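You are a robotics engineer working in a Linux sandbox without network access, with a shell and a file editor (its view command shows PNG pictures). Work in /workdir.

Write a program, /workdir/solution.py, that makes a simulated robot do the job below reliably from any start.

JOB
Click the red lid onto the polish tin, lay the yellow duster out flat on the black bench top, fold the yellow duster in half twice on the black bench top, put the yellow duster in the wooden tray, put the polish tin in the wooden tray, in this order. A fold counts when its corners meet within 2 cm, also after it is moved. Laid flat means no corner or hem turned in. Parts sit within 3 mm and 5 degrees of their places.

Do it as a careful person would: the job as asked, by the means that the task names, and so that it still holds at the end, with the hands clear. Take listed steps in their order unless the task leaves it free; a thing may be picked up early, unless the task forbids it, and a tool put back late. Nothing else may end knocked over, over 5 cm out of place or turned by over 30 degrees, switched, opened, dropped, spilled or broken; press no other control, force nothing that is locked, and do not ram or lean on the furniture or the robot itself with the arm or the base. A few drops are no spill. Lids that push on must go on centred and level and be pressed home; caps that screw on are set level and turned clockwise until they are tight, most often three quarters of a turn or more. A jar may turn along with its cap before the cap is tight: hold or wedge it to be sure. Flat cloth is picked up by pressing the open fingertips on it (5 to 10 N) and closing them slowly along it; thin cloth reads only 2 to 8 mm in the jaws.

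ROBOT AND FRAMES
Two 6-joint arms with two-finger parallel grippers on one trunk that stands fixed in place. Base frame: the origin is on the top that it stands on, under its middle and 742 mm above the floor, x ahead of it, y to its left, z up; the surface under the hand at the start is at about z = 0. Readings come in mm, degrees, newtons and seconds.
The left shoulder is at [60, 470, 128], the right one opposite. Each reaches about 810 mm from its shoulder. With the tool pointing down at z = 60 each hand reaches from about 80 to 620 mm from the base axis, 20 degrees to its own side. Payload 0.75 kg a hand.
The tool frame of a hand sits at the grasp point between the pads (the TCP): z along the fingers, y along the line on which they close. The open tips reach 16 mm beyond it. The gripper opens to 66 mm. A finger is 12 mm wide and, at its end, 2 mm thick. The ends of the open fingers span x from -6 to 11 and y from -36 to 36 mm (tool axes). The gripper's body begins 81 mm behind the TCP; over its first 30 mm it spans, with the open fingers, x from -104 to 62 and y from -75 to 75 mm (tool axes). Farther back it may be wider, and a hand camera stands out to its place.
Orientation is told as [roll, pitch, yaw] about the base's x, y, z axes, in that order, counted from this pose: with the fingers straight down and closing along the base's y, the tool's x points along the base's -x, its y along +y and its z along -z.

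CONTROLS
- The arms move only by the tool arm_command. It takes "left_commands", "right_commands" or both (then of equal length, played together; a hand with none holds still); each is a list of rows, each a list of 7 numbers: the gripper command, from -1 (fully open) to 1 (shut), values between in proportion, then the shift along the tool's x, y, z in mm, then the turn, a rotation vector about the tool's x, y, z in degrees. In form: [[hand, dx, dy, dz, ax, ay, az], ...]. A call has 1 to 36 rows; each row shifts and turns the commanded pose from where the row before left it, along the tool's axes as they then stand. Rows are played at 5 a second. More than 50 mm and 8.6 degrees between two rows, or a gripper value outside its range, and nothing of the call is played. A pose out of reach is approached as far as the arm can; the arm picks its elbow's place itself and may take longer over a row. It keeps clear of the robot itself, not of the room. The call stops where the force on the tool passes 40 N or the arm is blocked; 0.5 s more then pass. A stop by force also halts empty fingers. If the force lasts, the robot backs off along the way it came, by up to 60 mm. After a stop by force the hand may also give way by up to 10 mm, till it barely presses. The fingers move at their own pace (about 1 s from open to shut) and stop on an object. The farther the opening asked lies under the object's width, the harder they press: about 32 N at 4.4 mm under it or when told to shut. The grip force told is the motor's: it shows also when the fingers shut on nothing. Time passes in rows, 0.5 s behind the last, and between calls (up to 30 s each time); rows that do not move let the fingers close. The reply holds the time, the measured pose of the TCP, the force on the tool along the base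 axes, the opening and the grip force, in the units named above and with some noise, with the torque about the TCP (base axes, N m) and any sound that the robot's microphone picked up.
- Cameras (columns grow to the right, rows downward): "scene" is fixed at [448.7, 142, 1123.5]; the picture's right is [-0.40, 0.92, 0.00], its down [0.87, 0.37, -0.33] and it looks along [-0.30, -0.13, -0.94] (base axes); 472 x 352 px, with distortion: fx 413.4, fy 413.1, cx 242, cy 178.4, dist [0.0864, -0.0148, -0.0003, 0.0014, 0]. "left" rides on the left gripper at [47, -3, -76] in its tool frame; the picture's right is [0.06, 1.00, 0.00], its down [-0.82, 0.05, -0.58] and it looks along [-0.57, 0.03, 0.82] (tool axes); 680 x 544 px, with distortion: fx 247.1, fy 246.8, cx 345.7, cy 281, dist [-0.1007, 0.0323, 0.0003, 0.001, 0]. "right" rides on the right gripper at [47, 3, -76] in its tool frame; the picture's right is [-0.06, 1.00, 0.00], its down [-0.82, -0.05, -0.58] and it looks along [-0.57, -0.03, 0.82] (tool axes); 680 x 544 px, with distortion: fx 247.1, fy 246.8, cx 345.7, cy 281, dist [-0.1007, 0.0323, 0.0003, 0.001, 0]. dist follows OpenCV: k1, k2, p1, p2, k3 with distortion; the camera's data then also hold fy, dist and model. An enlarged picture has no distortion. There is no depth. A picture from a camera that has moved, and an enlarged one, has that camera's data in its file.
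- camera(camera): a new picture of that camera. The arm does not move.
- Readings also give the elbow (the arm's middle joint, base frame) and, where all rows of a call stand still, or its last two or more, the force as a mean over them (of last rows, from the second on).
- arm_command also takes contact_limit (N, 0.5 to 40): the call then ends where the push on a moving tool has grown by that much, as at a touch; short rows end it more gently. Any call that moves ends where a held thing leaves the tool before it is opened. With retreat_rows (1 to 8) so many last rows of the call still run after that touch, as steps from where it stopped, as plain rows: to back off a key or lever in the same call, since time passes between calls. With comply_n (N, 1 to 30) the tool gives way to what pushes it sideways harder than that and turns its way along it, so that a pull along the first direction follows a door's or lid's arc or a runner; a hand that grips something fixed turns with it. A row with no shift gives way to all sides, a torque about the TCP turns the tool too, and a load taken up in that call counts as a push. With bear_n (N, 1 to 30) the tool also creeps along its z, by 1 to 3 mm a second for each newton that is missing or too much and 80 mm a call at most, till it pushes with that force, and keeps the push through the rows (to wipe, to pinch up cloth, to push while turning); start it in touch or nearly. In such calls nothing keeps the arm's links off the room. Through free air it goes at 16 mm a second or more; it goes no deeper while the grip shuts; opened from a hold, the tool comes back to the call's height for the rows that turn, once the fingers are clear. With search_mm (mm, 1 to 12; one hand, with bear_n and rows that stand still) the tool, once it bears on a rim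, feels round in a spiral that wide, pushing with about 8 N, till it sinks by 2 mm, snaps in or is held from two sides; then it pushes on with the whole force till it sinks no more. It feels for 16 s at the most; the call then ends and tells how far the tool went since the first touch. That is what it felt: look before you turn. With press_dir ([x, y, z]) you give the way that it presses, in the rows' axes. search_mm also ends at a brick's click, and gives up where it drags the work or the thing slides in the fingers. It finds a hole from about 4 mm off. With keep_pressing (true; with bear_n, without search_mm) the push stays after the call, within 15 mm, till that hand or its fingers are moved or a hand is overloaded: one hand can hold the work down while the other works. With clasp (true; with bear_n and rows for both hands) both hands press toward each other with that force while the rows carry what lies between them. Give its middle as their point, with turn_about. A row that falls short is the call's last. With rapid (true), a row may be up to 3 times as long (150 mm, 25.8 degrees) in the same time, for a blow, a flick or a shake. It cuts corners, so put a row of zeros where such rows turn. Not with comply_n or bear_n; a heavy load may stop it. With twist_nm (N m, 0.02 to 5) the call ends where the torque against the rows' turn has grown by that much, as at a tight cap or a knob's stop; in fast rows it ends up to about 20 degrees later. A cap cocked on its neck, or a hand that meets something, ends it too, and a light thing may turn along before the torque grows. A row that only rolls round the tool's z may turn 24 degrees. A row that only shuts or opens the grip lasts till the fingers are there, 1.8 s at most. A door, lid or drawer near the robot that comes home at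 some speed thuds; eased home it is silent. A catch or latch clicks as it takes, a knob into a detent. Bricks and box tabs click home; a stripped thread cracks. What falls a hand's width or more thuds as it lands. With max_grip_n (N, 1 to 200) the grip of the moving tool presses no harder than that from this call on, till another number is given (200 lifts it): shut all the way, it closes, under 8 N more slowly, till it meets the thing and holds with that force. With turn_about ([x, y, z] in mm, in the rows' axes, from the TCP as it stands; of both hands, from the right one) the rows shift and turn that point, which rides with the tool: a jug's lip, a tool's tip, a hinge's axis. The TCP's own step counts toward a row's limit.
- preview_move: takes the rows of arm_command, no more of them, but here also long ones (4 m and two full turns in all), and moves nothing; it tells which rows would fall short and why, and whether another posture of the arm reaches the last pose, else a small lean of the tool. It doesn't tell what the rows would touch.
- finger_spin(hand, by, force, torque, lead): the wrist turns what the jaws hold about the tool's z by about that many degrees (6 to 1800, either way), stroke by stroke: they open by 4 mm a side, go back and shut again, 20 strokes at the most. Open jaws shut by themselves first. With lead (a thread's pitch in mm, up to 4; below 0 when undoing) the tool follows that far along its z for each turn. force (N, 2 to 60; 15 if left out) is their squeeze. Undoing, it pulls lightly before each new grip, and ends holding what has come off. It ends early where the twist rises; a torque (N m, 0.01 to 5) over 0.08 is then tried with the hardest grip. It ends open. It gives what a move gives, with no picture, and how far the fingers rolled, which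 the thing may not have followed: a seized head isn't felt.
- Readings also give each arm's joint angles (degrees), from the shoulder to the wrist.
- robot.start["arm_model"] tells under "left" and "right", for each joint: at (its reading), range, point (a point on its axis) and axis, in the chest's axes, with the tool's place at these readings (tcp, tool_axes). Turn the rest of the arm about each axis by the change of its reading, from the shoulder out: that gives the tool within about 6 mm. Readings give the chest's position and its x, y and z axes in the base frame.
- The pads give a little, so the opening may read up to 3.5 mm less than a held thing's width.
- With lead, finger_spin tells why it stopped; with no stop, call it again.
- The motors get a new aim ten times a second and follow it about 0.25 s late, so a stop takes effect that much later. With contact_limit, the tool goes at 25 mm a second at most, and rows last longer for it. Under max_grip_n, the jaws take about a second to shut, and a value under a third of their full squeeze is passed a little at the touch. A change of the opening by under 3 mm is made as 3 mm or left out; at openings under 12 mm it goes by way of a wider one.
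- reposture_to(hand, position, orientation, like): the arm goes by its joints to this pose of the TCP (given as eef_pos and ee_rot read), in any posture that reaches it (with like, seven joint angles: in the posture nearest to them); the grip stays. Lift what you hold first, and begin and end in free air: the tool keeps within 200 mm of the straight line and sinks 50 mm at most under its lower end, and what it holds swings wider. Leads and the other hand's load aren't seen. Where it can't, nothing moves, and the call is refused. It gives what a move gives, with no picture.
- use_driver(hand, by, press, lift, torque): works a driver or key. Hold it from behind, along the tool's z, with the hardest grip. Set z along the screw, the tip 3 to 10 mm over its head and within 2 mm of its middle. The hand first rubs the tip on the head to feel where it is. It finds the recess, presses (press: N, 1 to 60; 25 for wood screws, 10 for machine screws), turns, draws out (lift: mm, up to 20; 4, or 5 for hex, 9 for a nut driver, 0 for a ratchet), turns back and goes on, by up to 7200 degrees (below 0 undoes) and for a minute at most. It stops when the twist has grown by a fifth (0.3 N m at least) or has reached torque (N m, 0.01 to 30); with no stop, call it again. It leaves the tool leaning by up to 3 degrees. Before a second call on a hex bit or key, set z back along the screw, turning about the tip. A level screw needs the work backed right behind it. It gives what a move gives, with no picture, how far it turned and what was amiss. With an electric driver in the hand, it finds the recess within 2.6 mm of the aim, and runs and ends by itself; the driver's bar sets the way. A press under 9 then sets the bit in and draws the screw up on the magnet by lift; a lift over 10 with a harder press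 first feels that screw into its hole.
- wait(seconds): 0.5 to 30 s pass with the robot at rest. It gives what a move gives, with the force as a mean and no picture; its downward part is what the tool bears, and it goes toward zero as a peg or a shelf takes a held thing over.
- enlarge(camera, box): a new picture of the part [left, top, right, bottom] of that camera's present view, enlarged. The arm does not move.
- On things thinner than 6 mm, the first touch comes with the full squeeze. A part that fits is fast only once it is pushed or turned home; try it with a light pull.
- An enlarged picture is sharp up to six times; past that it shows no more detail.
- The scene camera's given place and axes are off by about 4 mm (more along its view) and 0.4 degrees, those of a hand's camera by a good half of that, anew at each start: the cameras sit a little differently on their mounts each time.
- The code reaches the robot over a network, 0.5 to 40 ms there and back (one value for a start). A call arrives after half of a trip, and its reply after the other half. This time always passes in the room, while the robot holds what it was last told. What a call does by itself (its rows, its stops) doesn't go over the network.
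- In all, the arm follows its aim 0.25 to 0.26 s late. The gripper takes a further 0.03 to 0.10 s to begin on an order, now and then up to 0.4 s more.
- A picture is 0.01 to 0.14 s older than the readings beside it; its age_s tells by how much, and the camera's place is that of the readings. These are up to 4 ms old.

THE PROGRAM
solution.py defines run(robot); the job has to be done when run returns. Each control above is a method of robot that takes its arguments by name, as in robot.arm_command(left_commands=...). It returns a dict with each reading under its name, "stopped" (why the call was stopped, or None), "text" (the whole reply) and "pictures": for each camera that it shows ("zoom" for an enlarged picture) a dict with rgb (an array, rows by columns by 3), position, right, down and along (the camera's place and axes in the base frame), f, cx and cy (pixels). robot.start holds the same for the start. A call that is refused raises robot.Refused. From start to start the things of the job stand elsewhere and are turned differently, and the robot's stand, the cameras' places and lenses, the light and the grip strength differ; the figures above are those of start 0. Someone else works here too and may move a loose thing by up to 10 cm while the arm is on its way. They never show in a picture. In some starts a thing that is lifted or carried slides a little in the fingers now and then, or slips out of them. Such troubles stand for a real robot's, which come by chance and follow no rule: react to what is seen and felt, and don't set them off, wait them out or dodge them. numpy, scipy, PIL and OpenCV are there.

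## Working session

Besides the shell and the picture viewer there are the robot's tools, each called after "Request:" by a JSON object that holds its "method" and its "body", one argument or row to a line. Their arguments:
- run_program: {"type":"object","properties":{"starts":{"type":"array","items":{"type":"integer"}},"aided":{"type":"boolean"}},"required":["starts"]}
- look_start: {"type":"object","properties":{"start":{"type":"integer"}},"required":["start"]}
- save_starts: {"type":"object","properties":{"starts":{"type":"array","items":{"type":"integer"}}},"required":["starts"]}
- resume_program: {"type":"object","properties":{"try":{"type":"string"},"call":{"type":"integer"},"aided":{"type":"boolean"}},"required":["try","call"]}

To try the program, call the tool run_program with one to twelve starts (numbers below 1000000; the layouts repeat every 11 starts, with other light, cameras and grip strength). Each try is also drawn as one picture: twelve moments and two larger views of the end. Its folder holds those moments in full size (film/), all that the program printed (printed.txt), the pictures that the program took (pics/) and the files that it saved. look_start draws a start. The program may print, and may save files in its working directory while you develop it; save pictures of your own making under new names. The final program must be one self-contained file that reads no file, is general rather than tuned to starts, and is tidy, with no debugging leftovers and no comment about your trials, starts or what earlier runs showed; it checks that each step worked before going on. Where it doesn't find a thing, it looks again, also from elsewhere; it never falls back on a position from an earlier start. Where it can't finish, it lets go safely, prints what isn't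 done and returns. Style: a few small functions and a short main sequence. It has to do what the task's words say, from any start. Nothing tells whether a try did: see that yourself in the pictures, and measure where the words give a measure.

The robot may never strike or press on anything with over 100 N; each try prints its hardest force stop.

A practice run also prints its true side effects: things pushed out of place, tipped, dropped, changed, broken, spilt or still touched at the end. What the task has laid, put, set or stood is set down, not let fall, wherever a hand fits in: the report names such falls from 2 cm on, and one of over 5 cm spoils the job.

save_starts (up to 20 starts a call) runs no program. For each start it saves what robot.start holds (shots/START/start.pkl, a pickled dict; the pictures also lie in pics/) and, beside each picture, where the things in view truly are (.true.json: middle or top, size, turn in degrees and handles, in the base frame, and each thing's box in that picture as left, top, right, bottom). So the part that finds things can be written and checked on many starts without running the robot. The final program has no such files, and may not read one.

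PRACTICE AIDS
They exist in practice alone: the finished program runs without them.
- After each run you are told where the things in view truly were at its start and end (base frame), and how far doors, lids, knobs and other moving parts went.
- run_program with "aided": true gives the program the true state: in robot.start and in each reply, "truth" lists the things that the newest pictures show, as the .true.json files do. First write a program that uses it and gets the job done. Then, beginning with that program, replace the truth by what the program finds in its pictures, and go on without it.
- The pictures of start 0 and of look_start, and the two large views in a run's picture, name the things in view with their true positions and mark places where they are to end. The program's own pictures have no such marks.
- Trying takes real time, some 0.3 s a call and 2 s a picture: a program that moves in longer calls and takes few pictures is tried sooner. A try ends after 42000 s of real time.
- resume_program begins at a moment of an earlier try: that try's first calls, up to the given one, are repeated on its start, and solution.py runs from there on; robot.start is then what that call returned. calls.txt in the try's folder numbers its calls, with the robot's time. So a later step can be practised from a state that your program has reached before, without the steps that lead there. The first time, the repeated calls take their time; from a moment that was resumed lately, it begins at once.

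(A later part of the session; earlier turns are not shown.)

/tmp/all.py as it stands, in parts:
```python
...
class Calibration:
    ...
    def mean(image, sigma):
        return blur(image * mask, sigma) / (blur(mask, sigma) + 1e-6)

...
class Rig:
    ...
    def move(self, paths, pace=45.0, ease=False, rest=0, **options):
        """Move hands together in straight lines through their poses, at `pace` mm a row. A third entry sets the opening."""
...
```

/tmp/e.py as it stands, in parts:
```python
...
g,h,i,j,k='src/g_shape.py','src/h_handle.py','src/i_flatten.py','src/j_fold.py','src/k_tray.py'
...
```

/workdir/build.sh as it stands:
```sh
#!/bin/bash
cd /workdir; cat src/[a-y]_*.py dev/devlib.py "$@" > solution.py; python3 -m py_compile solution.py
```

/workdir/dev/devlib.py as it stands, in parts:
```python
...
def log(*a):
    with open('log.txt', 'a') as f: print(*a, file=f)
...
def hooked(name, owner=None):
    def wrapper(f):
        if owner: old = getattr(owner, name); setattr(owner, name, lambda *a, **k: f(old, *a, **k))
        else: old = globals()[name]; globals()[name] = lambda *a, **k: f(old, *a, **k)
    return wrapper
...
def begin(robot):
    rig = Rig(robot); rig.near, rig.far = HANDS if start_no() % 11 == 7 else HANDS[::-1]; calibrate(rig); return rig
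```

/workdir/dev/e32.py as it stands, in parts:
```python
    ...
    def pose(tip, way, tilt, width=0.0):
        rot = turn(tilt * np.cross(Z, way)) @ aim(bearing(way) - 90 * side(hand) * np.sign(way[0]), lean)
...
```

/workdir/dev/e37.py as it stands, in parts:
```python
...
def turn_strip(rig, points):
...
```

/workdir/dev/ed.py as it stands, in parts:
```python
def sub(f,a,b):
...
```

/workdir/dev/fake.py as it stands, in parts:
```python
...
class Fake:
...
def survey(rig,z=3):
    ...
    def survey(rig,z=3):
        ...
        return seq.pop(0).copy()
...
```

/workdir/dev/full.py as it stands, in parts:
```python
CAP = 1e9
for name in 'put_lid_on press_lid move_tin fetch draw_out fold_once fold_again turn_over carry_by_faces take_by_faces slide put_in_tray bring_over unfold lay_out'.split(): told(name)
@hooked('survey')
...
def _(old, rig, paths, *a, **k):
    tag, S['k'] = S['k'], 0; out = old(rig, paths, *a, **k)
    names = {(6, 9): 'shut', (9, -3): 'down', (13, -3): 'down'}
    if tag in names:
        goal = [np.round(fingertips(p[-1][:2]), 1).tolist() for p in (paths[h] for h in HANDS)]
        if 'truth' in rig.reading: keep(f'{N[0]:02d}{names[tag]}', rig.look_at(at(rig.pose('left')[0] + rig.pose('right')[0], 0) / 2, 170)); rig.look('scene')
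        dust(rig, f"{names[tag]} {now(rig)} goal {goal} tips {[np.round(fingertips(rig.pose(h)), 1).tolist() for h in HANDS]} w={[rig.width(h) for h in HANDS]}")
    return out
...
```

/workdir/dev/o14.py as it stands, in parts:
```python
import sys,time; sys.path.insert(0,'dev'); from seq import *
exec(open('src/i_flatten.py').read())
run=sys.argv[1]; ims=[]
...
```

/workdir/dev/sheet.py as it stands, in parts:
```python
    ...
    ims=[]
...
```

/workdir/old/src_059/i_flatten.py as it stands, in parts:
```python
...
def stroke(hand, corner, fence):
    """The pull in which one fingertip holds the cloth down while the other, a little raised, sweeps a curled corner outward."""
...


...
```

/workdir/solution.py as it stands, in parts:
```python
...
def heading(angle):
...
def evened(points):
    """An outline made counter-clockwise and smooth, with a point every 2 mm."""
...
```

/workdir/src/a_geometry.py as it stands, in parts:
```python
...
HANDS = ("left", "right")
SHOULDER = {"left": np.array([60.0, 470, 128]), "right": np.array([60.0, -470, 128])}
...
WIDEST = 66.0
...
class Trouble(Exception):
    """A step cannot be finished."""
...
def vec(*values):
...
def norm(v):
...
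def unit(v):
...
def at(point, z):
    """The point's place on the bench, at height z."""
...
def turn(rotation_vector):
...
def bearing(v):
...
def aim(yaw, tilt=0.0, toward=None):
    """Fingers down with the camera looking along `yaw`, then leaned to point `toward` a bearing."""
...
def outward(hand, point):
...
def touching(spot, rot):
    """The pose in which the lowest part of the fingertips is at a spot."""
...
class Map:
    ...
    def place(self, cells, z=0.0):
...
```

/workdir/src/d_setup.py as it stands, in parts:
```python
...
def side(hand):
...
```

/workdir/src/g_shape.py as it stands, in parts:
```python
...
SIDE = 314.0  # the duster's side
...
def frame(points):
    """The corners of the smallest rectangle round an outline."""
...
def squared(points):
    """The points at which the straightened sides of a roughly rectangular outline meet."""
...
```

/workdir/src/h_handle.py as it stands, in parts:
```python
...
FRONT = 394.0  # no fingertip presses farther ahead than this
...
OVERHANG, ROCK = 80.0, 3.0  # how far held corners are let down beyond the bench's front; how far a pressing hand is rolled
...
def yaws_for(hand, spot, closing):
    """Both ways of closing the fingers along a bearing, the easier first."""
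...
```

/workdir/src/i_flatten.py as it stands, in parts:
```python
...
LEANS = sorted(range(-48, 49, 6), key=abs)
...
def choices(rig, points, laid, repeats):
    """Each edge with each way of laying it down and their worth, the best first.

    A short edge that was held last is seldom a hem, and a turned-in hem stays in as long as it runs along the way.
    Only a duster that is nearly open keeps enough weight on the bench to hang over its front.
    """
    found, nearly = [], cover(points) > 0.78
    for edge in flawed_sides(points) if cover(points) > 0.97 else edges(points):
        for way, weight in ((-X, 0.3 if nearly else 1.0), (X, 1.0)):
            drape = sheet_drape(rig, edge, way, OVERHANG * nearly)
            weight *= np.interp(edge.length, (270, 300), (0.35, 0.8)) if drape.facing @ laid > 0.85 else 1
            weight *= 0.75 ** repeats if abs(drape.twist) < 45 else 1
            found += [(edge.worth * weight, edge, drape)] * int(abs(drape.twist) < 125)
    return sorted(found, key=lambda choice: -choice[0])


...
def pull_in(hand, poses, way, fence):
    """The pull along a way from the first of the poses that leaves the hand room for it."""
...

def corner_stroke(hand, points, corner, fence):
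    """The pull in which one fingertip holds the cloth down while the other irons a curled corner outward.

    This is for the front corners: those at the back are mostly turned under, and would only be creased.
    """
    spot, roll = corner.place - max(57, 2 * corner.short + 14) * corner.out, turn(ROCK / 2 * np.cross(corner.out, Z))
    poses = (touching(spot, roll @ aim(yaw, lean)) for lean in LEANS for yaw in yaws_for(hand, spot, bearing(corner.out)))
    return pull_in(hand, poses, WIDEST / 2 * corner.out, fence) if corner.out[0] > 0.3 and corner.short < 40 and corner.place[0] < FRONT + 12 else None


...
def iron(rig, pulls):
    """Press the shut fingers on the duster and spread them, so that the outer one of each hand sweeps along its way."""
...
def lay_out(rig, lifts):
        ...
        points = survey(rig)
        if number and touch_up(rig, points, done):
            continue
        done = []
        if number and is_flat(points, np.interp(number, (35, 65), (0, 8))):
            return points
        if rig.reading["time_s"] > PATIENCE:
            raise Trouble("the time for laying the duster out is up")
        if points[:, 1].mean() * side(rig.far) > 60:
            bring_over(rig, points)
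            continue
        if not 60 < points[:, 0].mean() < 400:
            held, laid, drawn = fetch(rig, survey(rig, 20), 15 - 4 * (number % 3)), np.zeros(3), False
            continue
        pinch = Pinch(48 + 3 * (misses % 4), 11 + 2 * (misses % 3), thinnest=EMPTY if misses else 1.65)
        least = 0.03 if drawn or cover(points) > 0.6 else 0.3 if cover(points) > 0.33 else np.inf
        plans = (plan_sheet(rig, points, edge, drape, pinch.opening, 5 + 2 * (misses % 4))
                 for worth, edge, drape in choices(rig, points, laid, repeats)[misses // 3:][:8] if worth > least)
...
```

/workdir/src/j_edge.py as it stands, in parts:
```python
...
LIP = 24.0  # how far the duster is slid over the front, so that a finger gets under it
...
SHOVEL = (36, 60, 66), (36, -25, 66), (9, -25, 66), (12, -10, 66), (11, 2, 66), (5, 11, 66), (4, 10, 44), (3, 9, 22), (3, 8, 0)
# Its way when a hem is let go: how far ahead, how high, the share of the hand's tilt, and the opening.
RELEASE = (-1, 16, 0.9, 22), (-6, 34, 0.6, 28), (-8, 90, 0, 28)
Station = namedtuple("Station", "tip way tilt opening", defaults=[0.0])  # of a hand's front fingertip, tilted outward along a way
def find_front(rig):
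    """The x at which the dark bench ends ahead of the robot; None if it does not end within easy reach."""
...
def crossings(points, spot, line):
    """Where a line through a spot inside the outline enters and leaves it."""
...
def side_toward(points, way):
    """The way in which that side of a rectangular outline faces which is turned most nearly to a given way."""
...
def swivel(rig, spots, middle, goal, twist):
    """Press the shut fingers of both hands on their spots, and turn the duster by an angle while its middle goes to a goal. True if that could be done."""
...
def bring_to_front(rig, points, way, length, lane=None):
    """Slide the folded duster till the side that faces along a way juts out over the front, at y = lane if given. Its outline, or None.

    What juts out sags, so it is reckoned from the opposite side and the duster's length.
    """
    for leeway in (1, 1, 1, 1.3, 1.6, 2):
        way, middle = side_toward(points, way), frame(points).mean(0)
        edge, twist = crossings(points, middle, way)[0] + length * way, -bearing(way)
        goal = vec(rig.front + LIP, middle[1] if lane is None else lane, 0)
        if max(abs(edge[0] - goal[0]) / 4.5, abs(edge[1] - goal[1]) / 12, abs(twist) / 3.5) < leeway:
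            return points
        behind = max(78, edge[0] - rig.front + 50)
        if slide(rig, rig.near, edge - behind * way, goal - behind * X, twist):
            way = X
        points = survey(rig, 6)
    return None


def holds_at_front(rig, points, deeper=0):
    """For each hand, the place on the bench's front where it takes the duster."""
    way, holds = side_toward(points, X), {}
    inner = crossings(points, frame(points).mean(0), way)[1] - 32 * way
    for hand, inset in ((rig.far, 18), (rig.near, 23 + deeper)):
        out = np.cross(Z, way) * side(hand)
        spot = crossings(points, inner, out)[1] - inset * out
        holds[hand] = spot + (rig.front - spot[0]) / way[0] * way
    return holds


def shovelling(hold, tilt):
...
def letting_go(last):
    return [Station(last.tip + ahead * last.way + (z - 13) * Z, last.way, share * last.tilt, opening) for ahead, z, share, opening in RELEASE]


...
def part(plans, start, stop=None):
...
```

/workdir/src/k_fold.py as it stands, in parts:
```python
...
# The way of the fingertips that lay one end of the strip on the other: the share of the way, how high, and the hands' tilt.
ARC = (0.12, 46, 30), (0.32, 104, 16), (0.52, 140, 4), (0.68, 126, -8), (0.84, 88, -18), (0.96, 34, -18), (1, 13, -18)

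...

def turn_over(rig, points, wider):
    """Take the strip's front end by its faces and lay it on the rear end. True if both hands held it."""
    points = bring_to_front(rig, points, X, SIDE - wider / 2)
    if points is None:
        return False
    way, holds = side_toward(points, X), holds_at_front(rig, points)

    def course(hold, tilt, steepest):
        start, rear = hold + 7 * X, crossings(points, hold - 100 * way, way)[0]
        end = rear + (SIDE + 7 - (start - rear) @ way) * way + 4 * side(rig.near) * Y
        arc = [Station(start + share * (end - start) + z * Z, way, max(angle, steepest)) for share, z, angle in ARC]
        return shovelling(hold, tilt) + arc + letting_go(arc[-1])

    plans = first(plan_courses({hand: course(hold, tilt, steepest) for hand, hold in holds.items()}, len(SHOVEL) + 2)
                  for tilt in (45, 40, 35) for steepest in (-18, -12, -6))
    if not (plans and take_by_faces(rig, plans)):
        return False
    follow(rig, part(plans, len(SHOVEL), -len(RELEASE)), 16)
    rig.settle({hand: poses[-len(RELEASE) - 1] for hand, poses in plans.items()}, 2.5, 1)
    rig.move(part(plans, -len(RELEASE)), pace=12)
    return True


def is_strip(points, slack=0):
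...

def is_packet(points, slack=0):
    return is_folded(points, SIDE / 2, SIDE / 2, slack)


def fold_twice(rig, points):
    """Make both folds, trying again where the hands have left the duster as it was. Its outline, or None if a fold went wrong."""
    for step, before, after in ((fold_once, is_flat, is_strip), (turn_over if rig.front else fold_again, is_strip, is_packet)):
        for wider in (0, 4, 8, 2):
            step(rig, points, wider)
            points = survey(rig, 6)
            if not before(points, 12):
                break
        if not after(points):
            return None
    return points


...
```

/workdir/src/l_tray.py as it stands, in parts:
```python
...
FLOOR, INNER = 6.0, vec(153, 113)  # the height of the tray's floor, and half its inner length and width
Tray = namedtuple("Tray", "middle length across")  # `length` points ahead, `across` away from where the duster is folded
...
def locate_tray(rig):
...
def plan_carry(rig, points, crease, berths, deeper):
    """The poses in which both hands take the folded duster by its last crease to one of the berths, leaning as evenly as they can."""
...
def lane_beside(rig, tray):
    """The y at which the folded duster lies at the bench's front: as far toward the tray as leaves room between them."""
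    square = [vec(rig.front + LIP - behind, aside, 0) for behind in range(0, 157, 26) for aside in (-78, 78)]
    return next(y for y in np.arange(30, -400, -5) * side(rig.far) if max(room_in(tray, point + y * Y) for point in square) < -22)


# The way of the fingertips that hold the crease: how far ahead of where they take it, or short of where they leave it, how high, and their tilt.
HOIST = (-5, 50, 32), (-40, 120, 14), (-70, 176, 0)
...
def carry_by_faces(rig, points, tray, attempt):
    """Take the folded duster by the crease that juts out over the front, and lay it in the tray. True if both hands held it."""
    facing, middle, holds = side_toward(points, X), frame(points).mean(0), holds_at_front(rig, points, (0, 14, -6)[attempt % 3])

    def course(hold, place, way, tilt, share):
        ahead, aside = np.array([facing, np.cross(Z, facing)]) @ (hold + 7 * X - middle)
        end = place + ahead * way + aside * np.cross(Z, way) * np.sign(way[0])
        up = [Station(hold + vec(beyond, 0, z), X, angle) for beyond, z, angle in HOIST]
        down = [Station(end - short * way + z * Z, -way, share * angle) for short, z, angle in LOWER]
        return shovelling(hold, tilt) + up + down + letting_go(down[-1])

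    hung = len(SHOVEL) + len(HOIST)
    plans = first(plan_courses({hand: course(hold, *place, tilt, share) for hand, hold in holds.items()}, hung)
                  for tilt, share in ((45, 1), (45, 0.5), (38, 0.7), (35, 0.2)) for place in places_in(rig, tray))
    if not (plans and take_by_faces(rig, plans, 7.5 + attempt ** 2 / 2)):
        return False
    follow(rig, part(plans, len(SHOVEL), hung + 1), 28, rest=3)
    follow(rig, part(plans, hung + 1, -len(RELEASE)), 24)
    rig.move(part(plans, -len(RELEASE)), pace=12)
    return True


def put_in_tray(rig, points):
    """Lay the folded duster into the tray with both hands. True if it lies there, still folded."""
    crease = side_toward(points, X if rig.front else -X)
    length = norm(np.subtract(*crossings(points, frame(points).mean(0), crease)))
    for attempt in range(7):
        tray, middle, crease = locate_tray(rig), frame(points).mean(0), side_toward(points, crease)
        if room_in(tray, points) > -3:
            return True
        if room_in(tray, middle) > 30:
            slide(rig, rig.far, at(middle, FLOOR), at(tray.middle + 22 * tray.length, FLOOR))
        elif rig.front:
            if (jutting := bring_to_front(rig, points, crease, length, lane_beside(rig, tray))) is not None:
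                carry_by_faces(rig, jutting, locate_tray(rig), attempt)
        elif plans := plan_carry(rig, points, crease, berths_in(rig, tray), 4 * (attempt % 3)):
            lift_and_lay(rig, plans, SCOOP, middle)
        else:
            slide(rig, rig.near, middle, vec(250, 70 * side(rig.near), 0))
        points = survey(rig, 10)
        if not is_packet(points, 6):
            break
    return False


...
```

View /workdir/v/a.png

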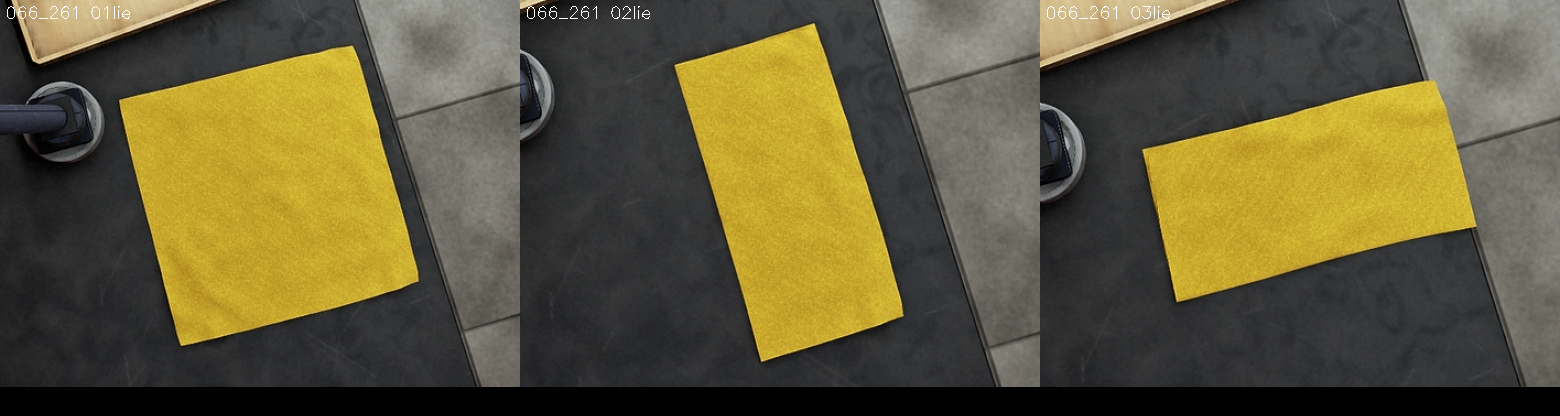

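```bash
cd /workdir; cat dev/ed.py; grep -h "> sheet \*x" runs/063_*/log.txt | awk '{print $7, $9}' | sort -k2 -n | tr '\n' ';'; echo; cat dev/o48.py
```

```text
def sub(f,a,b):
    s=open(f).read(); assert s.count(a)==1,(f,a,s.count(a)); open(f,'w').write(s.replace(a,b))
def cut(f,a,b,new):
    s=open(f).read(); i=s.index(a); j=s.index(b,i) if b else len(s); open(f,'w').write(s[:i]+new+s[j:])
280 0.09;220 0.38;282 0.41;311 0.50;311 0.50;311 0.50;311 0.50;311 0.52;311 0.54;311 0.61;226 0.63;311 0.63;264 0.65;311 0.68;274 0.70;214 0.72;246 0.78;246 0.81;264 1.00;261 1.03;255 1.08;256 1.08;268 1.10;273 1.10;259 1.12;264 1.13;311 1.19;235 1.31;311 1.39;311 1.41;311 1.44;311 1.44;311 1.47;302 1.48;311 1.50;311 1.50;311 1.50;311 1.50;311 1.50;311 1.64;311 1.67;311 1.83;311 2.12;311 2.15;311 2.17;311 2.20;311 2.40;311 2.43;311 2.44;
import re,glob,json,numpy as np,sys
np.set_printoptions(precision=0, suppress=True, linewidth=200)
def corners(l):
    m=re.search(r'(\[\[-?\d+, -?\d+, -?\d+\].*?\]\]) open',l); return np.array(json.loads(m.group(1))) if m else None
for f in sorted(sum([glob.glob(f'runs/{r}_start*/log.txt') for r in sys.argv[1:]],[])):
    L=open(f).read().splitlines()
    for i,l in enumerate(L):
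        if l.startswith('> turn_over'):
            rest=L[i:]; sh=[k for k,x in enumerate(rest) if 'duster shut' in x]
            if not sh: continue
            before=[x for x in L[:i+sh[0]] if 'LIE' in x][-1]; after=[x for x in rest[sh[0]:] if 'LIE' in x]
            dn=[x for x in rest[sh[0]:] if 'duster down' in x]
            if not after or not dn: continue
            B,S,D,A=map(corners,(before,rest[sh[0]],dn[0],after[0])); o=np.argsort(-B[:,0]); top,bot=o[:2],o[2:]
            g=json.loads(re.search(r'goal (.*?) tips',dn[0]).group(1))[1]; t=json.loads(re.search(r'tips (.*?) w=',dn[0]).group(1))[1]
            print(f[5:8],f[14:17],'jut',B[top].tolist(),'tip-goal',np.subtract(t,g),'bottom moved',(A[bot]-B[bot]).mean(0),'flop',(A[top]-D[top]).tolist(),'off',(A[top]-A[bot].mean(0)).round().astype(int).tolist(),re.search(r'frame=(\[.*?\])',after[0]).group(1))
```

```bash
cd /workdir; python3 - <<'EOF'
import sys; sys.path.insert(0,'dev')
from ed import *
f='src/i_flatten.py'
sub(f,'''    Only a duster that is nearly open keeps enough weight on the bench to hang over its front.''','''    Only a duster that is nearly open and held by a true side keeps enough weight on the bench to hang over its front.''')
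sub(f,"OVERHANG * nearly)","OVERHANG * (nearly and edge.worth > 0.3))")
sub(f,'''def corner_stroke(hand, points, corner, fence):
    """The pull in which one fingertip holds the cloth down while the other irons a curled corner outward.

    This is for the front corners: those at the back are mostly turned under, and would only be creased.
    """
    spot, roll = corner.place - max(57, 2 * corner.short + 14) * corner.out, turn(ROCK / 2 * np.cross(corner.out, Z))
    poses = (touching(spot, roll @ aim(yaw, lean)) for lean in LEANS for yaw in yaws_for(hand, spot, bearing(corner.out)))
    return pull_in(hand, poses, WIDEST / 2 * corner.out, fence) if corner.out[0] > 0.3 and corner.short < 40 and corner.place[0] < FRONT + 12 else None
''','''def stroke(hand, spot, out, fence=None):
    """The pull in which one fingertip holds the cloth down at a spot while the other irons it along the way out."""
    roll = turn(ROCK / 2 * np.cross(out, Z))
    poses = (touching(spot, roll @ aim(yaw, lean)) for lean in LEANS for yaw in yaws_for(hand, spot, bearing(out)))
    return pull_in(hand, poses, WIDEST / 2 * out, fence)


def corner_stroke(hand, _, corner, fence):
    """The pull that irons a curled front corner. Those at the back are mostly turned under, and would only be creased."""
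    if corner.out[0] > 0.3 and corner.short < 40 and corner.place[0] < FRONT + 12:
        return stroke(hand, corner.place - max(57, 2 * corner.short + 14) * corner.out, corner.out, fence)
    return None
''')
sub(f,'''        if points[:, 1].mean() * side(rig.far) > 60:
            bring_over''','''        if rig.front and points[:, 0].min() > rig.front:
            raise Trouble("the duster has fallen off the bench")
        if points[:, 1].mean() * side(rig.far) > 60:
            bring_over''')

f='src/j_edge.py'
sub(f,'''RELEASE = (-1, 16, 0.9, 22), (-6, 34, 0.6, 28), (-8, 90, 0, 28)''','''RELEASE = (-1, 3, 0.9, 22), (-6, 21, 0.6, 28), (-8, 77, 0, 28)''')
sub(f,"(z - 13) * Z","z * Z")
sub(f,"how far ahead, how high, the share of the hand's tilt","how far ahead, how much higher, the share of the hand's tilt")
sub(f,'''    for leeway in (1, 1, 1, 1.3, 1.6, 2):''','''    for leeway in (1, 1, 1, 1, 1.3, 1.6, 2):''')
sub(f,"middle[1] if lane is None else lane, 0)","middle[1] if lane is None or abs(twist) > 45 else lane, 0)")
sub(f,'''def holds_at_front(rig, points, deeper=0):
    """For each hand, the place on the bench's front where it takes the duster."""''','''def holds_at_front(rig, points, insets):
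    """For each hand, the place on the bench's front where it takes the duster, so far from its sides (far hand first)."""''')
sub(f,"in ((rig.far, 18), (rig.near, 23 + deeper)):","in zip((rig.far, rig.near), insets):")

f='src/k_fold.py'
sub(f,"(0.96, 34, -18), (1, 13, -18)","(0.96, 38, -18), (1, 18, -18)")
sub(f,'''def turn_over(rig''','''def turn_strip(rig, points, wider):
    """Swivel the strip, which lies across the bench, so that its near end comes to the front and its open side faces the tray."""
    s, middle = side(rig.near), frame(points).mean(0)
    along = side_toward(points, s * Y)
    arm = (100 + wider) * along + 25 * side_toward(points, X)
    return swivel(rig, {rig.near: middle + arm, rig.far: middle - arm}, middle, vec(rig.front + LIP - SIDE / 2 - 9, 100 * s, 0), -bearing(along))


def iron_stack(rig, z):
    """Iron the stacked corners that the far hand has just let go of, which lie at height z."""
    held, quad = at(rig.pose(rig.far)[0], 0), squared(survey(rig, z))
    tip = quad[norm(quad - held).argmin()]
    out = unit(tip - quad.mean(0))
    for hand in sorted(HANDS, key=lambda hand: norm(tip - SHOULDER[hand])):
        if option := stroke(hand, at(tip - 57 * out, z - 2), out):
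            return iron(rig, {hand: option})
    return None


def turn_over(rig''')
sub(f,"holds_at_front(rig, points)\n","holds_at_front(rig, points, (23, 18))\n")
sub(f,"end = rear + (SIDE + 7 - (start - rear) @ way) * way + 4 * side(rig.near) * Y","end = rear + (SIDE - (start - rear) @ way) * way")
sub(f,'''    rig.move(part(plans, -len(RELEASE)), pace=12)
    return True
''','''    rig.move(part(plans, -len(RELEASE)), pace=12)
    iron_stack(rig, 6)
    return True
''')
sub(f,'''def is_packet(''','''def lies_across(points, slack=0):
    return is_strip(points, slack) and np.ptp(points[:, 1]) > np.ptp(points[:, 0]) - 60


def is_packet(''')
sub(f,'''    for step, before, after in ((fold_once, is_flat, is_strip), (turn_over if rig.front else fold_again, is_strip, is_packet)):
''','''    second = [(turn_strip, lies_across, is_strip), (turn_over, is_strip, is_packet)] if rig.front else [(fold_again, is_strip, is_packet)]
    for step, before, after in [(fold_once, is_flat, is_strip), *second]:
''')
f='src/l_tray.py'
sub(f,"holds_at_front(rig, points, (0, 14, -6)[attempt % 3])","holds_at_front(rig, points, (23, (20, 34, 26)[attempt % 3]))")
sub(f,"Take the folded duster by the crease that juts out over the front","Take the folded duster by the hems that jut out over the front")
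sub(f,"# The way of the fingertips that hold the crease:","# The way of the fingertips that hold the hems:")
sub(f,'''    rig.move(part(plans, -len(RELEASE)), pace=12)
    return True
''','''    rig.move(part(plans, -len(RELEASE)), pace=12)
    iron_stack(rig, FLOOR + 6)
    return True
''')
sub(f,'''    crease = side_toward(points, X if rig.front else -X)
    length = norm(np.subtract(*crossings(points, frame(points).mean(0), crease)))
    for attempt in range(7):
        tray, middle, crease = locate_tray(rig), frame(points).mean(0), side_toward(points, crease)
''','''    held = side_toward(points, side(rig.far) * Y if rig.front else -X)
    length = norm(np.subtract(*crossings(points, frame(points).mean(0), held)))
    for attempt in range(7):
        tray, middle, held = locate_tray(rig), frame(points).mean(0), side_toward(points, held)
''')
sub(f,'''            if (jutting := bring_to_front(rig, points, crease, length, lane_beside(rig, tray))) is not None:
''','''            if (jutting := bring_to_front(rig, points, held, length, lane_beside(rig, tray))) is not None:
                held = X
''')
sub(f,"plan_carry(rig, points, crease, berths_in","plan_carry(rig, points, held, berths_in")
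EOF
cat > dev/e38.py <<'EOF'
@hooked('nudge', Rig)
def _(old, rig, paths, **k):
    old(rig, paths, **k)
    if k == {'bear_n': 4}: log('   swivelled', *[(h, 'lean', round(np.degrees(np.arccos(-p[-1][1][2, 2]))), 'off', rig.pose(h)[0] - p[-1][0]) for h, p in paths.items()])
def run(robot):
    rig = begin(robot); log('T', time.time()); rig.front = find_front(rig)
    packet = fold_twice(rig, survey(rig))
    if packet is not None: log('tray', put_in_tray(rig, packet))
    log('T', time.time())
EOF
sed -i "s/fold_again turn_over/fold_again turn_strip turn_over/" dev/full.py
./build.sh dev/full.py dev/cached.py dev/e38.py
for n in 8 0 4 3 5; do SEQ="[rect(vec(225,-152,0),312,312,-1),rect(vec(258,-171,0),157,316,1),rect(vec(270,-103,0),314,157,-1),rect(vec(274,-103,0),314,157,0),rect(vec(196,-103,0),157,157,0),rect(vec(196,-103,0),157,157,0),rect(vec(352,-103,0),157,157,0),rect(vec(352,G['lane_beside'](type('R',(),{'front':407.,'far':'left'}),tray),0),157,157,0),rect(tray.middle+35*tray.length,157,157,bearing(tray.length)),rect(tray.middle+35*tray.length,157,157,bearing(tray.length))]" python3 dev/fake.py $n; done; cut -c1-260 /tmp/dry_start8/log.txt
```

```text
time 163 calls 80 left 9
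time 162 calls 80 left 9
time 161 calls 80 left 9
t 135.9 right TRUNK [ 50.9 131.8 191. ] 32
t 135.9 right TRUNK [ 27.1 145.9 191.1] 33
time 164 calls 80 left 9
time 163 calls 80 left 9
   tray [130. 218.   0.] 6 None
T 1798846434.6016688
survey t=2 19
> fold_once t=2 . 0
   pinch t=14 (47, 10, 0, 0.7, (0, inf), 0) True left at [227.6  -5. ] closing -1 lean 0 w=3 right at [ 222.4 -299. ] closing 179 lean 0 w=3
   duster hang w=[3, 3]
< fold_once True
survey t=27 18
> turn_strip t=27 . 0
   swivelled ('right', 'lean', 0, 'off', array([-0.,  0.,  2.])) ('left', 'lean', 6, 'off', array([-0.,  0.,  2.]))
< turn_strip True
survey t=44 17
> turn_over t=44 . 0
   plan {'left': (40, -6, [45, 35], array([418. , -49.9,   2. ]), array([139.4, -45.2,  38. ]), -1), 'right': (40, -6, [19, 19], array([ 418. , -165.9,    2. ]), array([ 135.5, -161.2,   38. ]), -1)}
> take_by_faces t=44
   duster shut t=53 goal [[410.0, -49.9, 8.0], [410.0, -165.9, 8.0]] tips [[410.0, -49.9, 8.0], [410.0, -165.9, 8.0]] w=[3, 3]
< take_by_faces True
   duster down t=60 goal [[127.9, -45.0, 18.0], [123.9, -161.0, 18.0]] tips [[127.9, -45.0, 18.0], [123.9, -161.0, 18.0]] w=[3, 3]
survey t=65 16
> iron t=65 right pull at [167.6 -49.8] way [-29.5  14.8] lean 2;
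< turn_over True
survey t=80 15
> put_in_tray t=80 .
   tray [130. 218.   0.] 6 None
> slide t=80 right [ 196.  -102.5    0. ] [ 353. -103.    0.] -90.0
   slid, off by [ 0. -0. -0.]
< slide True
survey t=95 14
> slide t=95 right [ 196.5 -103.     0. ] [353.  15.   0.] -0.0
   slid, off by [-0.  0. -0.]
< slide True
survey t=111 13
> slide t=111 right [ 352.5 -103.     0. ] [353.  15.   0.] -0.0
   slid, off by [-0. -0.  0.]
< slide True
survey t=126 12
   tray [130. 218.   0.] 6 None
> carry_by_faces t=126 . 0
   plan {'left': (45, -20, [27, 25], array([418. ,  70.5,   2. ]), array([195.8, 280.7,  26. ]), -174), 'right': (45, -20, [31, 31], array([418. , -43.5,   2. ]), array([207.7, 167.3,  26. ]), -174)}
> take_by_faces t=126 7.5
   duster shut t=135 goal [[410.0, 70.5, 8.0], [410.0, -43.5, 8.0]] tips [[410.0, 70.5, 8.0], [410.0, -43.5, 8.0]] w=[3, 3]
< take_by_faces True
   duster hang w=[3, 3]
   duster down t=144 goal [[207.7, 282.0, 19.0], [219.7, 168.6, 19.0]] tips [[207.7, 282.0, 19.0], [219.7, 168.6, 19.0]] w=[3, 3]
survey t=150 11
> iron t=150 left pull at [199.1 264. ] way [20.8 25.6] lean 2;
< carry_by_faces True
survey t=163 10
   tray [130. 218.   0.] 6 None
< put_in_tray True
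tray True
T 1798846438.9128609
```

```bash
cd /workdir; cat > dev/o49.py <<'EOF'
import runpy, numpy as np, pickle, os, sys
os.makedirs('/tmp/dry_start8',exist_ok=True); os.chdir('/tmp/dry_start8'); open('log.txt','w')
S=runpy.run_path('/workdir/solution.py'); G=S['run'].__globals__; globals().update({k:v for k,v in G.items() if not k.startswith('__')})
def rect(c,w,h,a=0):
    Q=[c+turn(a*Z)@vec(i*w/2,j*h/2,0) for i,j in((1,1),(-1,1),(-1,-1),(1,-1))]
    return evened(np.concatenate([np.linspace(Q[k-1],Q[k],120,endpoint=False) for k in range(4)]))
rig=type('R',(),dict(front=410.,near='right',far='left',reading={'time_s':0}))
G['bring_to_front']=lambda rig,p,*a:p
G['take_by_faces']=lambda *a:False
for y in (-40,-55,-70,-80,-90,-100,-115,-130):
    log(y); turn_over(rig,rect(vec(277,y,0),314,157),0)
os.system("grep -v '^[<>]' log.txt | paste - - | cut -c1-220")
EOF
python3 dev/o49.py
```

```text
-40	   plan {'left': (45, -12, [37, 31], array([421. ,  15.5,   2. ]), array([148.2,  15.5,  38. ]), 0), 'right': (45, -12, [25, 25], array([ 421. , -100.5,    2. ]), array([ 148.2, -100.5,   38. ]), 0)}
-55	   plan {'left': (45, -12, [39, 31], array([421. ,   0.5,   2. ]), array([148.2,   0.5,  38. ]), 0), 'right': (45, -12, [25, 25], array([ 421. , -115.5,    2. ]), array([ 148.2, -115.5,   38. ]), 0)}
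-70	   plan {'left': (45, -12, [43, 33], array([421. , -14.5,   2. ]), array([148.2, -14.5,  38. ]), 0), 'right': (45, -12, [21, 21], array([ 421. , -130.5,    2. ]), array([ 148.2, -130.5,   38. ]), 0)}
-80	   plan {'left': (45, -12, [45, 33], array([421. , -24.5,   2. ]), array([148.2, -24.5,  38. ]), 0), 'right': (45, -12, [21, 21], array([ 421. , -140.5,    2. ]), array([ 148.2, -140.5,   38. ]), 0)}
-90	   plan {'left': (45, -12, [47, 33], array([421. , -34.5,   2. ]), array([148.2, -34.5,  38. ]), 0), 'right': (45, -12, [21, 21], array([ 421. , -150.5,    2. ]), array([ 148.2, -150.5,   38. ]), 0)}
-100	   plan {'left': (40, -12, [45, 35], array([421. , -44.5,   2. ]), array([148.2, -44.5,  38. ]), 0), 'right': (40, -12, [19, 19], array([ 421. , -160.5,    2. ]), array([ 148.2, -160.5,   38. ]), 0)}
-115	   plan {'left': (35, -12, [45, 35], array([421. , -59.5,   2. ]), array([148.2, -59.5,  38. ]), 0), 'right': (35, -12, [19, 19], array([ 421. , -175.5,    2. ]), array([ 148.2, -175.5,   38. ]), 0)}
-130	
```

```bash
cd /workdir; python3 - <<'EOF'
import sys; sys.path.insert(0,'dev')
from ed import *
sub('src/k_fold.py',"- 9, 100 * s, 0)","- 9, 75 * s, 0)")
sub('src/j_edge.py',"middle[1] if lane is None or abs(twist) > 45 else lane, 0)","middle[1] if lane is None else lane, 0)")
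f='src/l_tray.py'
sub(f,"for point in square) < -22)","for point in square) < -28)")
sub(f,'''        return shovelling(hold, tilt) + up + down + letting_go(down[-1])
''','''        across = [down[0]._replace(tip=0.85 * down[0].tip + 0.15 * up[-1].tip)]
        return shovelling(hold, tilt) + up + across + down + letting_go(down[-1])
''')
sub(f,"len(SHOVEL), hung + 1), 28","len(SHOVEL), hung + 2), 28")
sub(f,"part(plans, hung + 1, -len","part(plans, hung + 2, -len")
sub('dev/full.py',"(13, -3)","(14, -3)")
EOF
./build.sh dev/full.py dev/cached.py dev/e38.py
cat > dev/o50.py <<'EOF'
import runpy, numpy as np, pickle, os, sys, time
os.makedirs('/tmp/dry_start8',exist_ok=True); os.chdir('/tmp/dry_start8'); open('log.txt','w')
S=runpy.run_path('/workdir/solution.py'); G=S['run'].__globals__; globals().update({k:v for k,v in G.items() if not k.startswith('__')})
def rect(c,w,h,a=0):
    Q=[c+turn(a*Z)@vec(i*w/2,j*h/2,0) for i,j in((1,1),(-1,1),(-1,-1),(1,-1))]
    return evened(np.concatenate([np.linspace(Q[k-1],Q[k],120,endpoint=False) for k in range(4)]))
rig=type('R',(),dict(front=410.,near='right',far='left',reading={'time_s':0}))
G['take_by_faces']=lambda *a:False
T={0:(218,224,6),1:(145,232,7),2:(203,213,-4),3:(78,219,5),4:(213,179,-5),5:(188,237,17),6:(73,220,1),8:(132,213,5),9:(206,222,14),10:(189,247,9)}
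for k,(x,y,b) in T.items():
  for dy in (-10,8):
    tray=Tray(vec(x,y,0),heading(b),heading(b+90)); lane=lane_beside(rig,tray); t=time.time()
    log(k,lane,dy); carry_by_faces(rig,rect(vec(355,lane+dy,0),157,157),tray,0); log('@ %.1f'%(time.time()-t))
os.system("grep -v '^[<>]' log.txt | tr '\n' ' ' | sed 's/@ \\([0-9.]*\\)/\\1\\n/g' | sed 's/array//g' | cut -c1-220")
EOF
python3 dev/o50.py
```

```text
0 10 -10    plan {'left': (45, -20, [29, 27], ([421. ,  55.5,   2. ]), ([224.1, 280.5,  26. ]), -174), 'right': (45, -20, [35, 35], ([421. , -58.5,   2. ]), ([236. , 167.1,  26. ]), -174)} 0.2
 0 10 8    plan {'left': (45, -20, [27, 27], ([421. ,  73.5,   2. ]), ([224.1, 280.5,  26. ]), -174), 'right': (45, -20, [35, 35], ([421. , -40.5,   2. ]), ([236. , 167.1,  26. ]), -174)} 0.2
 1 25 -10    plan {'left': (45, -20, [27, 23], ([421. ,  70.5,   2. ]), ([209.7, 295.9,  26. ]), -173), 'right': (45, -20, [39, 39], ([421. , -43.5,   2. ]), ([223.6, 182.7,  26. ]), -173)} 0.1
 1 25 8    plan {'left': (45, -20, [25, 23], ([421. ,  88.5,   2. ]), ([209.7, 295.9,  26. ]), -173), 'right': (45, -20, [39, 39], ([421. , -25.5,   2. ]), ([223.6, 182.7,  26. ]), -173)} 0.1
 2 -20 -10    plan {'left': (45, -20, [35, 31], ([421. ,  25.5,   2. ]), ([234.8, 266.4,  26. ]), 176), 'right': (45, -20, [27, 27], ([421. , -88.5,   2. ]), ([226.9, 152.7,  26. ]), 176)} 0.2
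 2 -20 8    plan {'left': (45, -20, [33, 31], ([421. ,  43.5,   2. ]), ([234.8, 266.4,  26. ]), 176), 'right': (45, -20, [27, 27], ([421. , -70.5,   2. ]), ([226.9, 152.7,  26. ]), 176)} 0.2
 3 30 -10    plan {'left': (45, -20, [27, 25], ([421. ,  75.5,   2. ]), ([142.7, 285.2,  26. ]), -162), 'right': (45, -20, [39, 39], ([421. , -38.5,   2. ]), ([177.9, 176.8,  26. ]), -162)} 5.2
 3 30 8    plan {'left': (45, -20, [23, 23], ([421. ,  93.5,   2. ]), ([142.7, 285.2,  26. ]), -162), 'right': (45, -20, [39, 39], ([421. , -20.5,   2. ]), ([177.9, 176.8,  26. ]), -162)} 5.2
 4 -55 -10    plan {'left': (45, -20, [41, 41], ([421. ,  -9.5,   2. ]), ([229.8, 233.2,  26. ]), 175), 'right': (45, -20, [19, 19], ([ 421. , -123.5,    2. ]), ([219.9, 119.7,  26. ]), 175)} 0.2
 4 -55 8    plan {'left': (45, -20, [39, 39], ([421. ,   8.5,   2. ]), ([229.8, 233.2,  26. ]), 175), 'right': (45, -20, [21, 21], ([ 421. , -105.5,    2. ]), ([219.9, 119.7,  26. ]), 175)} 0.2
 5 30 -10    plan {'left': (45, -20, [27, 27], ([421. ,  75.5,   2. ]), ([183.2, 293.6,  26. ]), -163), 'right': (45, -20, [47, 47], ([421. , -38.5,   2. ]), ([216.6, 184.6,  26. ]), -163)} 0.2
 5 30 8    plan {'left': (45, -20, [23, 23], ([421. ,  93.5,   2. ]), ([183.2, 293.6,  26. ]), -163), 'right': (45, -20, [47, 47], ([421. , -20.5,   2. ]), ([216.6, 184.6,  26. ]), -163)} 0.2
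 6 30 -10    plan {'left': (45, -20, [27, 21], ([421. ,  75.5,   2. ]), ([ 69.7, 280.3,  26. ]), -12), 'right': (45, -20, [35, 35], ([421. , -38.5,   2. ]), ([ 46. , 168.8,  26. ]), -12)} 4.3
 6 30 8    plan {'left': (45, -20, [23, 21], ([421. ,  93.5,   2. ]), ([ 69.7, 280.3,  26. ]), -12), 'right': (45, -20, [37, 35], ([421. , -20.5,   2. ]), ([ 46. , 168.8,  26. ]), -12)} 4.4
 8 5 -10    plan {'left': (45, -20, [31, 27], ([421. ,  50.5,   2. ]), ([198.9, 274.6,  26. ]), -175), 'right': (45, -20, [29, 29], ([421. , -63.5,   2. ]), ([208.8, 161. ,  26. ]), -175)} 0.2
 8 5 8    plan {'left': (45, -20, [27, 27], ([421. ,  68.5,   2. ]), ([198.9, 274.6,  26. ]), -175), 'right': (45, -20, [31, 31], ([421. , -45.5,   2. ]), ([208.8, 161. ,  26. ]), -175)} 0.2
 9 15 -10    plan {'left': (45, -20, [29, 29], ([421. ,  60.5,   2. ]), ([219.7, 282.6,  26. ]), -166), 'right': (45, -20, [45, 45], ([421. , -53.5,   2. ]), ([247.3, 172. ,  26. ]), -166)} 0.1
 9 15 8    plan {'left': (45, -20, [25, 25], ([421. ,  78.5,   2. ]), ([219.7, 282.6,  26. ]), -166), 'right': (45, -20, [45, 45], ([421. , -35.5,   2. ]), ([247.3, 172. ,  26. ]), -166)} 0.1
 10 30 -10    plan {'left': (45, -20, [27, 21], ([421. ,  75.5,   2. ]), ([208. , 306.2,  26. ]), -171), 'right': (45, -20, [43, 43], ([421. , -38.5,   2. ]), ([225.8, 193.6,  26. ]), -171)} 0.1
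 10 30 8    plan {'left': (45, -20, [23, 21], ([421. ,  93.5,   2. ]), ([208. , 306.2,  26. ]), -171), 'right': (45, -20, [43, 43], ([421. , -20.5,   2. ]), ([225.8, 193.6,  26. ]), -171)} 0.1
 
```

Request:
{"method": "resume_program", "body": {
  "try": "063_start261",
  "call": 301,
  "aided": true
}}

```text
start 261: the program ran to its end; ended at 590 s after 152 calls; force stops 0; side effects: none; picture: runs/067_start261/film.png
truly, at the start (base frame, mm): polish tin middle [337.0, -382.0, 18.0], turned -163.0 degrees; polish tin lid middle [313.0, -189.0, 7.0], turned -130.0 degrees; yellow duster middle [-141.0, -80.0, 25.0], its own corners [[-93.0, -109.0, 1.0], [-103.0, 23.0, 2.0], [-108.0, -115.0, 35.0], [-178.0, -186.0, 1.0]], 20% lying open; black bench top top [90.0, 0.0, 0.0], turned 90.0 degrees; wooden tray top [132.0, 213.0, 6.0], turned 95.0 degrees; wooden tray middle [132.0, 213.0, 14.0], turned 95.0 degrees
truly, at the end (base frame, mm): polish tin middle [281.0, -540.0, 18.0], turned 180.0 degrees; polish tin lid middle [281.0, -540.0, 33.0], turned -170.0 degrees; yellow duster middle [171.0, 221.0, 10.0], its own corners [[247.0, 294.0, 13.0], [250.0, 289.0, 15.0], [246.0, 292.0, 7.0], [246.0, 291.0, 9.0]], 26% lying open; black bench top top [90.0, 0.0, 0.0], turned 90.0 degrees; wooden tray top [148.0, 215.0, 6.0], turned 94.0 degrees; wooden tray middle [148.0, 215.0, 14.0], turned 94.0 degrees
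```

```bash
cd /workdir; cat runs/067_start261/log.txt | sed 's/array//g' | cut -c1-300; ls runs/067_start261/k_*png
```

```text
T 1798846583.7479947
   front 409.75
   duster LIE 1 t=406 cover=1.006 sides=[312.  305.7 304.5 310.3] frame=[317.7 317.9] [[378, -310, 1], [70, -304, 2], [75, 10, 10], [388, -2, 1]] open 1.0 top 10.0 pairs 313 all 441 xy 441
   flaws [(384, 1, 6, True), (70, 8, 0, True), (63, -305, 4, True), (377, -312, 7, True)]
> fold_once t=406 . 0
   pinch t=428 (47, 10, 0, 0.7, (0, inf), 0) True left at [226.4  -2.6] closing -1 lean 0 w=2.2 right at [ 221.1 -300.9] closing 179 lean 0 w=2.5
   duster hang w=[2.2, 2.5] [[448, -326, 24], [446, -326, 21], [447, -17, 28], [461, -29, 39]] open 0.1 top 182.0 pairs 21 all 309 xy 309
< fold_once True
   duster LIE 2 t=442 cover=0.502 sides=[154.7 314.1 151.2 313.9] frame=[158.2 318.9] [[340, -328, 3], [342, -330, 1], [342, -12, 1], [335, -29, 3]] open 0.53 top 16.0 pairs 18 all 318 xy 318
> turn_strip t=442 . 0
   swivelled ('right', 'lean', 0, 'off', ([ 4.8, -6.4,  2.8])) ('left', 'lean', 0, 'off', ([ 5. , -0. ,  2.4]))
< turn_strip True
   duster LIE 3 t=460 cover=0.484 sides=[154.6 305.6 149.1 298.3] frame=[158.  309.7] [[431, -12, -12], [431, -9, -16], [121, 7, 1], [138, -1, 3]] open 0.51 top 16.0 pairs 19 all 311 xy 311
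> turn_over t=460 . 0
> slide t=460 right [351.  -80.6   0. ] [355.8 -77.6   0. ] 2.1109831415424205
   slid, off by [-1.8  1.4 -0.1]
< slide True
   duster LIE 4 t=474 cover=0.474 sides=[155.  291.9 147.7 297.1] frame=[158.2 307. ] [[430, -4, -14], [430, -1, -18], [121, 4, 1], [138, -4, 3]] open 0.5 top 16.0 pairs 19 all 310 xy 309
   plan {'left': (45, -12, [43, 33], ([420.8, -20.6,   2. ]), ([143.5, -19.4,  38. ]), 0), 'right': (45, -12, [23, 23], ([ 420.8, -135.3,    2. ]), ([ 142.9, -134.1,   38. ]), 0)}
> take_by_faces t=474
   duster shut t=486 goal [[412.8, -20.6, 8.0], [412.8, -135.3, 8.0]] tips [[412.9, -20.9, 16.5], [413.5, -134.3, 14.6]] w=[2.5, 2.5] [[426, -9, 26], [428, -7, 26], [121, 4, 1], [138, -4, 3]] open 0.5 top 26.0 pairs 19 all 308 xy 307
< take_by_faces True
   duster down t=492 goal [[132.1, -19.4, 18.0], [131.5, -134.1, 18.0]] tips [[136.0, -19.4, 18.8], [133.7, -136.7, 18.1]] w=[2.5, 2.2] [[135, -8, 31], [136, -7, 35], [114, 1, 1], [119, -4, 3]] open 0.25 top 35.0 pairs 7 all 41 xy 23
   duster LIE 5 t=498 cover=0.253 sides=[150.7 154.9 154.5 156.6] frame=[158.3 161.1] [[109, -3, 11], [111, -1, 13], [110, 2, 1], [114, -2, 3]] open 0.26 top 20.0 pairs 6 all 12 xy 6
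> iron t=498 left pull at [146.2 -34.1] way [-24.8  21.8] lean 6;
< turn_over True
   duster LIE 6 t=517 cover=0.254 sides=[150.1 159.  149.5 156.6] frame=[158.6 162.1] [[78, 34, 7], [81, 38, 10], [81, 36, 1], [85, 34, 3]] open 0.26 top 20.0 pairs 6 all 9 xy 7
> put_in_tray t=517 .
   tray [126. 218.   0.] 4 [132.0, 213.0, 14.0]
> slide t=517 right [157.  -35.6   0. ] [355.8   5.    0. ] -93.40153576786551
   slid, off by [-1.2 -1.   0.2]
< slide True
   duster LIE 7 t=534 cover=0.242 sides=[152.  148.3 152.5 145.4] frame=[159.3 158.7] [[434, 84, -8], [438, 81, -7], [426, 81, -20], [427, 77, -14]] open 0.26 top 14.0 pairs 7 all 18 xy 12
   tray [126. 218.   0.] 6 [132.0, 213.0, 14.0]
> carry_by_faces t=534 . 0
   plan {'left': (45, -20, [29, 25], ([420.8,  61.8,   2. ]), ([192., 280.,  26.]), -174), 'right': (45, -20, [31, 31], ([420.8, -52.2,   2. ]), ([203.5, 166.7,  26. ]), -174)}
> take_by_faces t=534 7.5
   duster shut t=548 goal [[412.8, 61.8, 8.0], [412.8, -52.2, 8.0]] tips [[410.9, 60.2, 16.3], [412.5, -51.1, 15.4]] w=[4.0, 2.2] [[432, 67, 32], [431, 60, 35], [429, 67, 27], [430, 64, 29]] open 0.26 top 35.0 pairs 8 all 11 xy 7
< take_by_faces True
   duster hang w=[4.0, 2.2] [[53, 275, 199], [52, 267, 200], [54, 275, 193], [54, 272, 196]] open 0.08 top 200.0 pairs 8 all 11 xy 8
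   duster down t=556 goal [[203.9, 281.2, 19.0], [215.5, 167.9, 19.0]] tips [[196.3, 279.2, 18.1], [207.0, 170.9, 24.2]] w=[4.0, 2.2] [[209, 287, 39], [208, 279, 40], [208, 286, 33], [209, 284, 35]] open 0.25 top 40.0 pairs 8 all 10 xy 8
   duster LIE 8 t=563 cover=0.253 sides=[158.8 155.5 156.6 147.6] frame=[163.3 160.7] [[245, 298, 14], [246, 291, 17], [245, 297, 7], [244, 295, 9]] open 0.26 top 26.0 pairs 8 all 12 xy 7
> iron t=563 left pull at [201.  264.4] way [24.4 22.2] lean 2;
< carry_by_faces True
   duster LIE 9 t=577 cover=0.253 sides=[151.2 155.7 159.9 148.8] frame=[162.8 160.1] [[277, 330, 13], [280, 325, 15], [277, 328, 7], [277, 327, 9]] open 0.26 top 29.0 pairs 6 all 9 xy 6
   tray [142. 218.   0.] 4 [148.0, 215.0, 14.0]
> slide t=577 left [192.9 256.3   6. ] [163.9 219.5   6. ]
   slid, off by [-0.7  0.2 -0. ]
< slide True
   duster LIE 10 t=590 cover=0.252 sides=[158.7 154.3 158.8 148.1] frame=[162.5 158.8] [[247, 294, 13], [250, 289, 15], [246, 292, 7], [246, 291, 9]] open 0.26 top 24.0 pairs 6 all 9 xy 6
   tray [142. 218.   0.] 4 [148.0, 215.0, 14.0]
< put_in_tray True
tray True
T 1798847295.4691045
runs/067_start261/k_01hang.png
runs/067_start261/k_01lie.png
runs/067_start261/k_02lie.png
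runs/067_start261/k_03lie.png
runs/067_start261/k_04down.png
runs/067_start261/k_04lie.png
runs/067_start261/k_04shut.png
runs/067_start261/k_05lie.png
runs/067_start261/k_06lie.png
runs/067_start261/k_07down.png
runs/067_start261/k_07hang.png
runs/067_start261/k_07lie.png
runs/067_start261/k_07shut.png
runs/067_start261/k_08lie.png
runs/067_start261/k_09lie.png
runs/067_start261/k_10lie.png
```

```bash
cd /workdir; python3 dev/sheet.py v/a.png 4 440 'runs/067_start261/k_0[2356789]lie.png' 'runs/067_start261/k_10lie.png'
```

```text
(no output)
```

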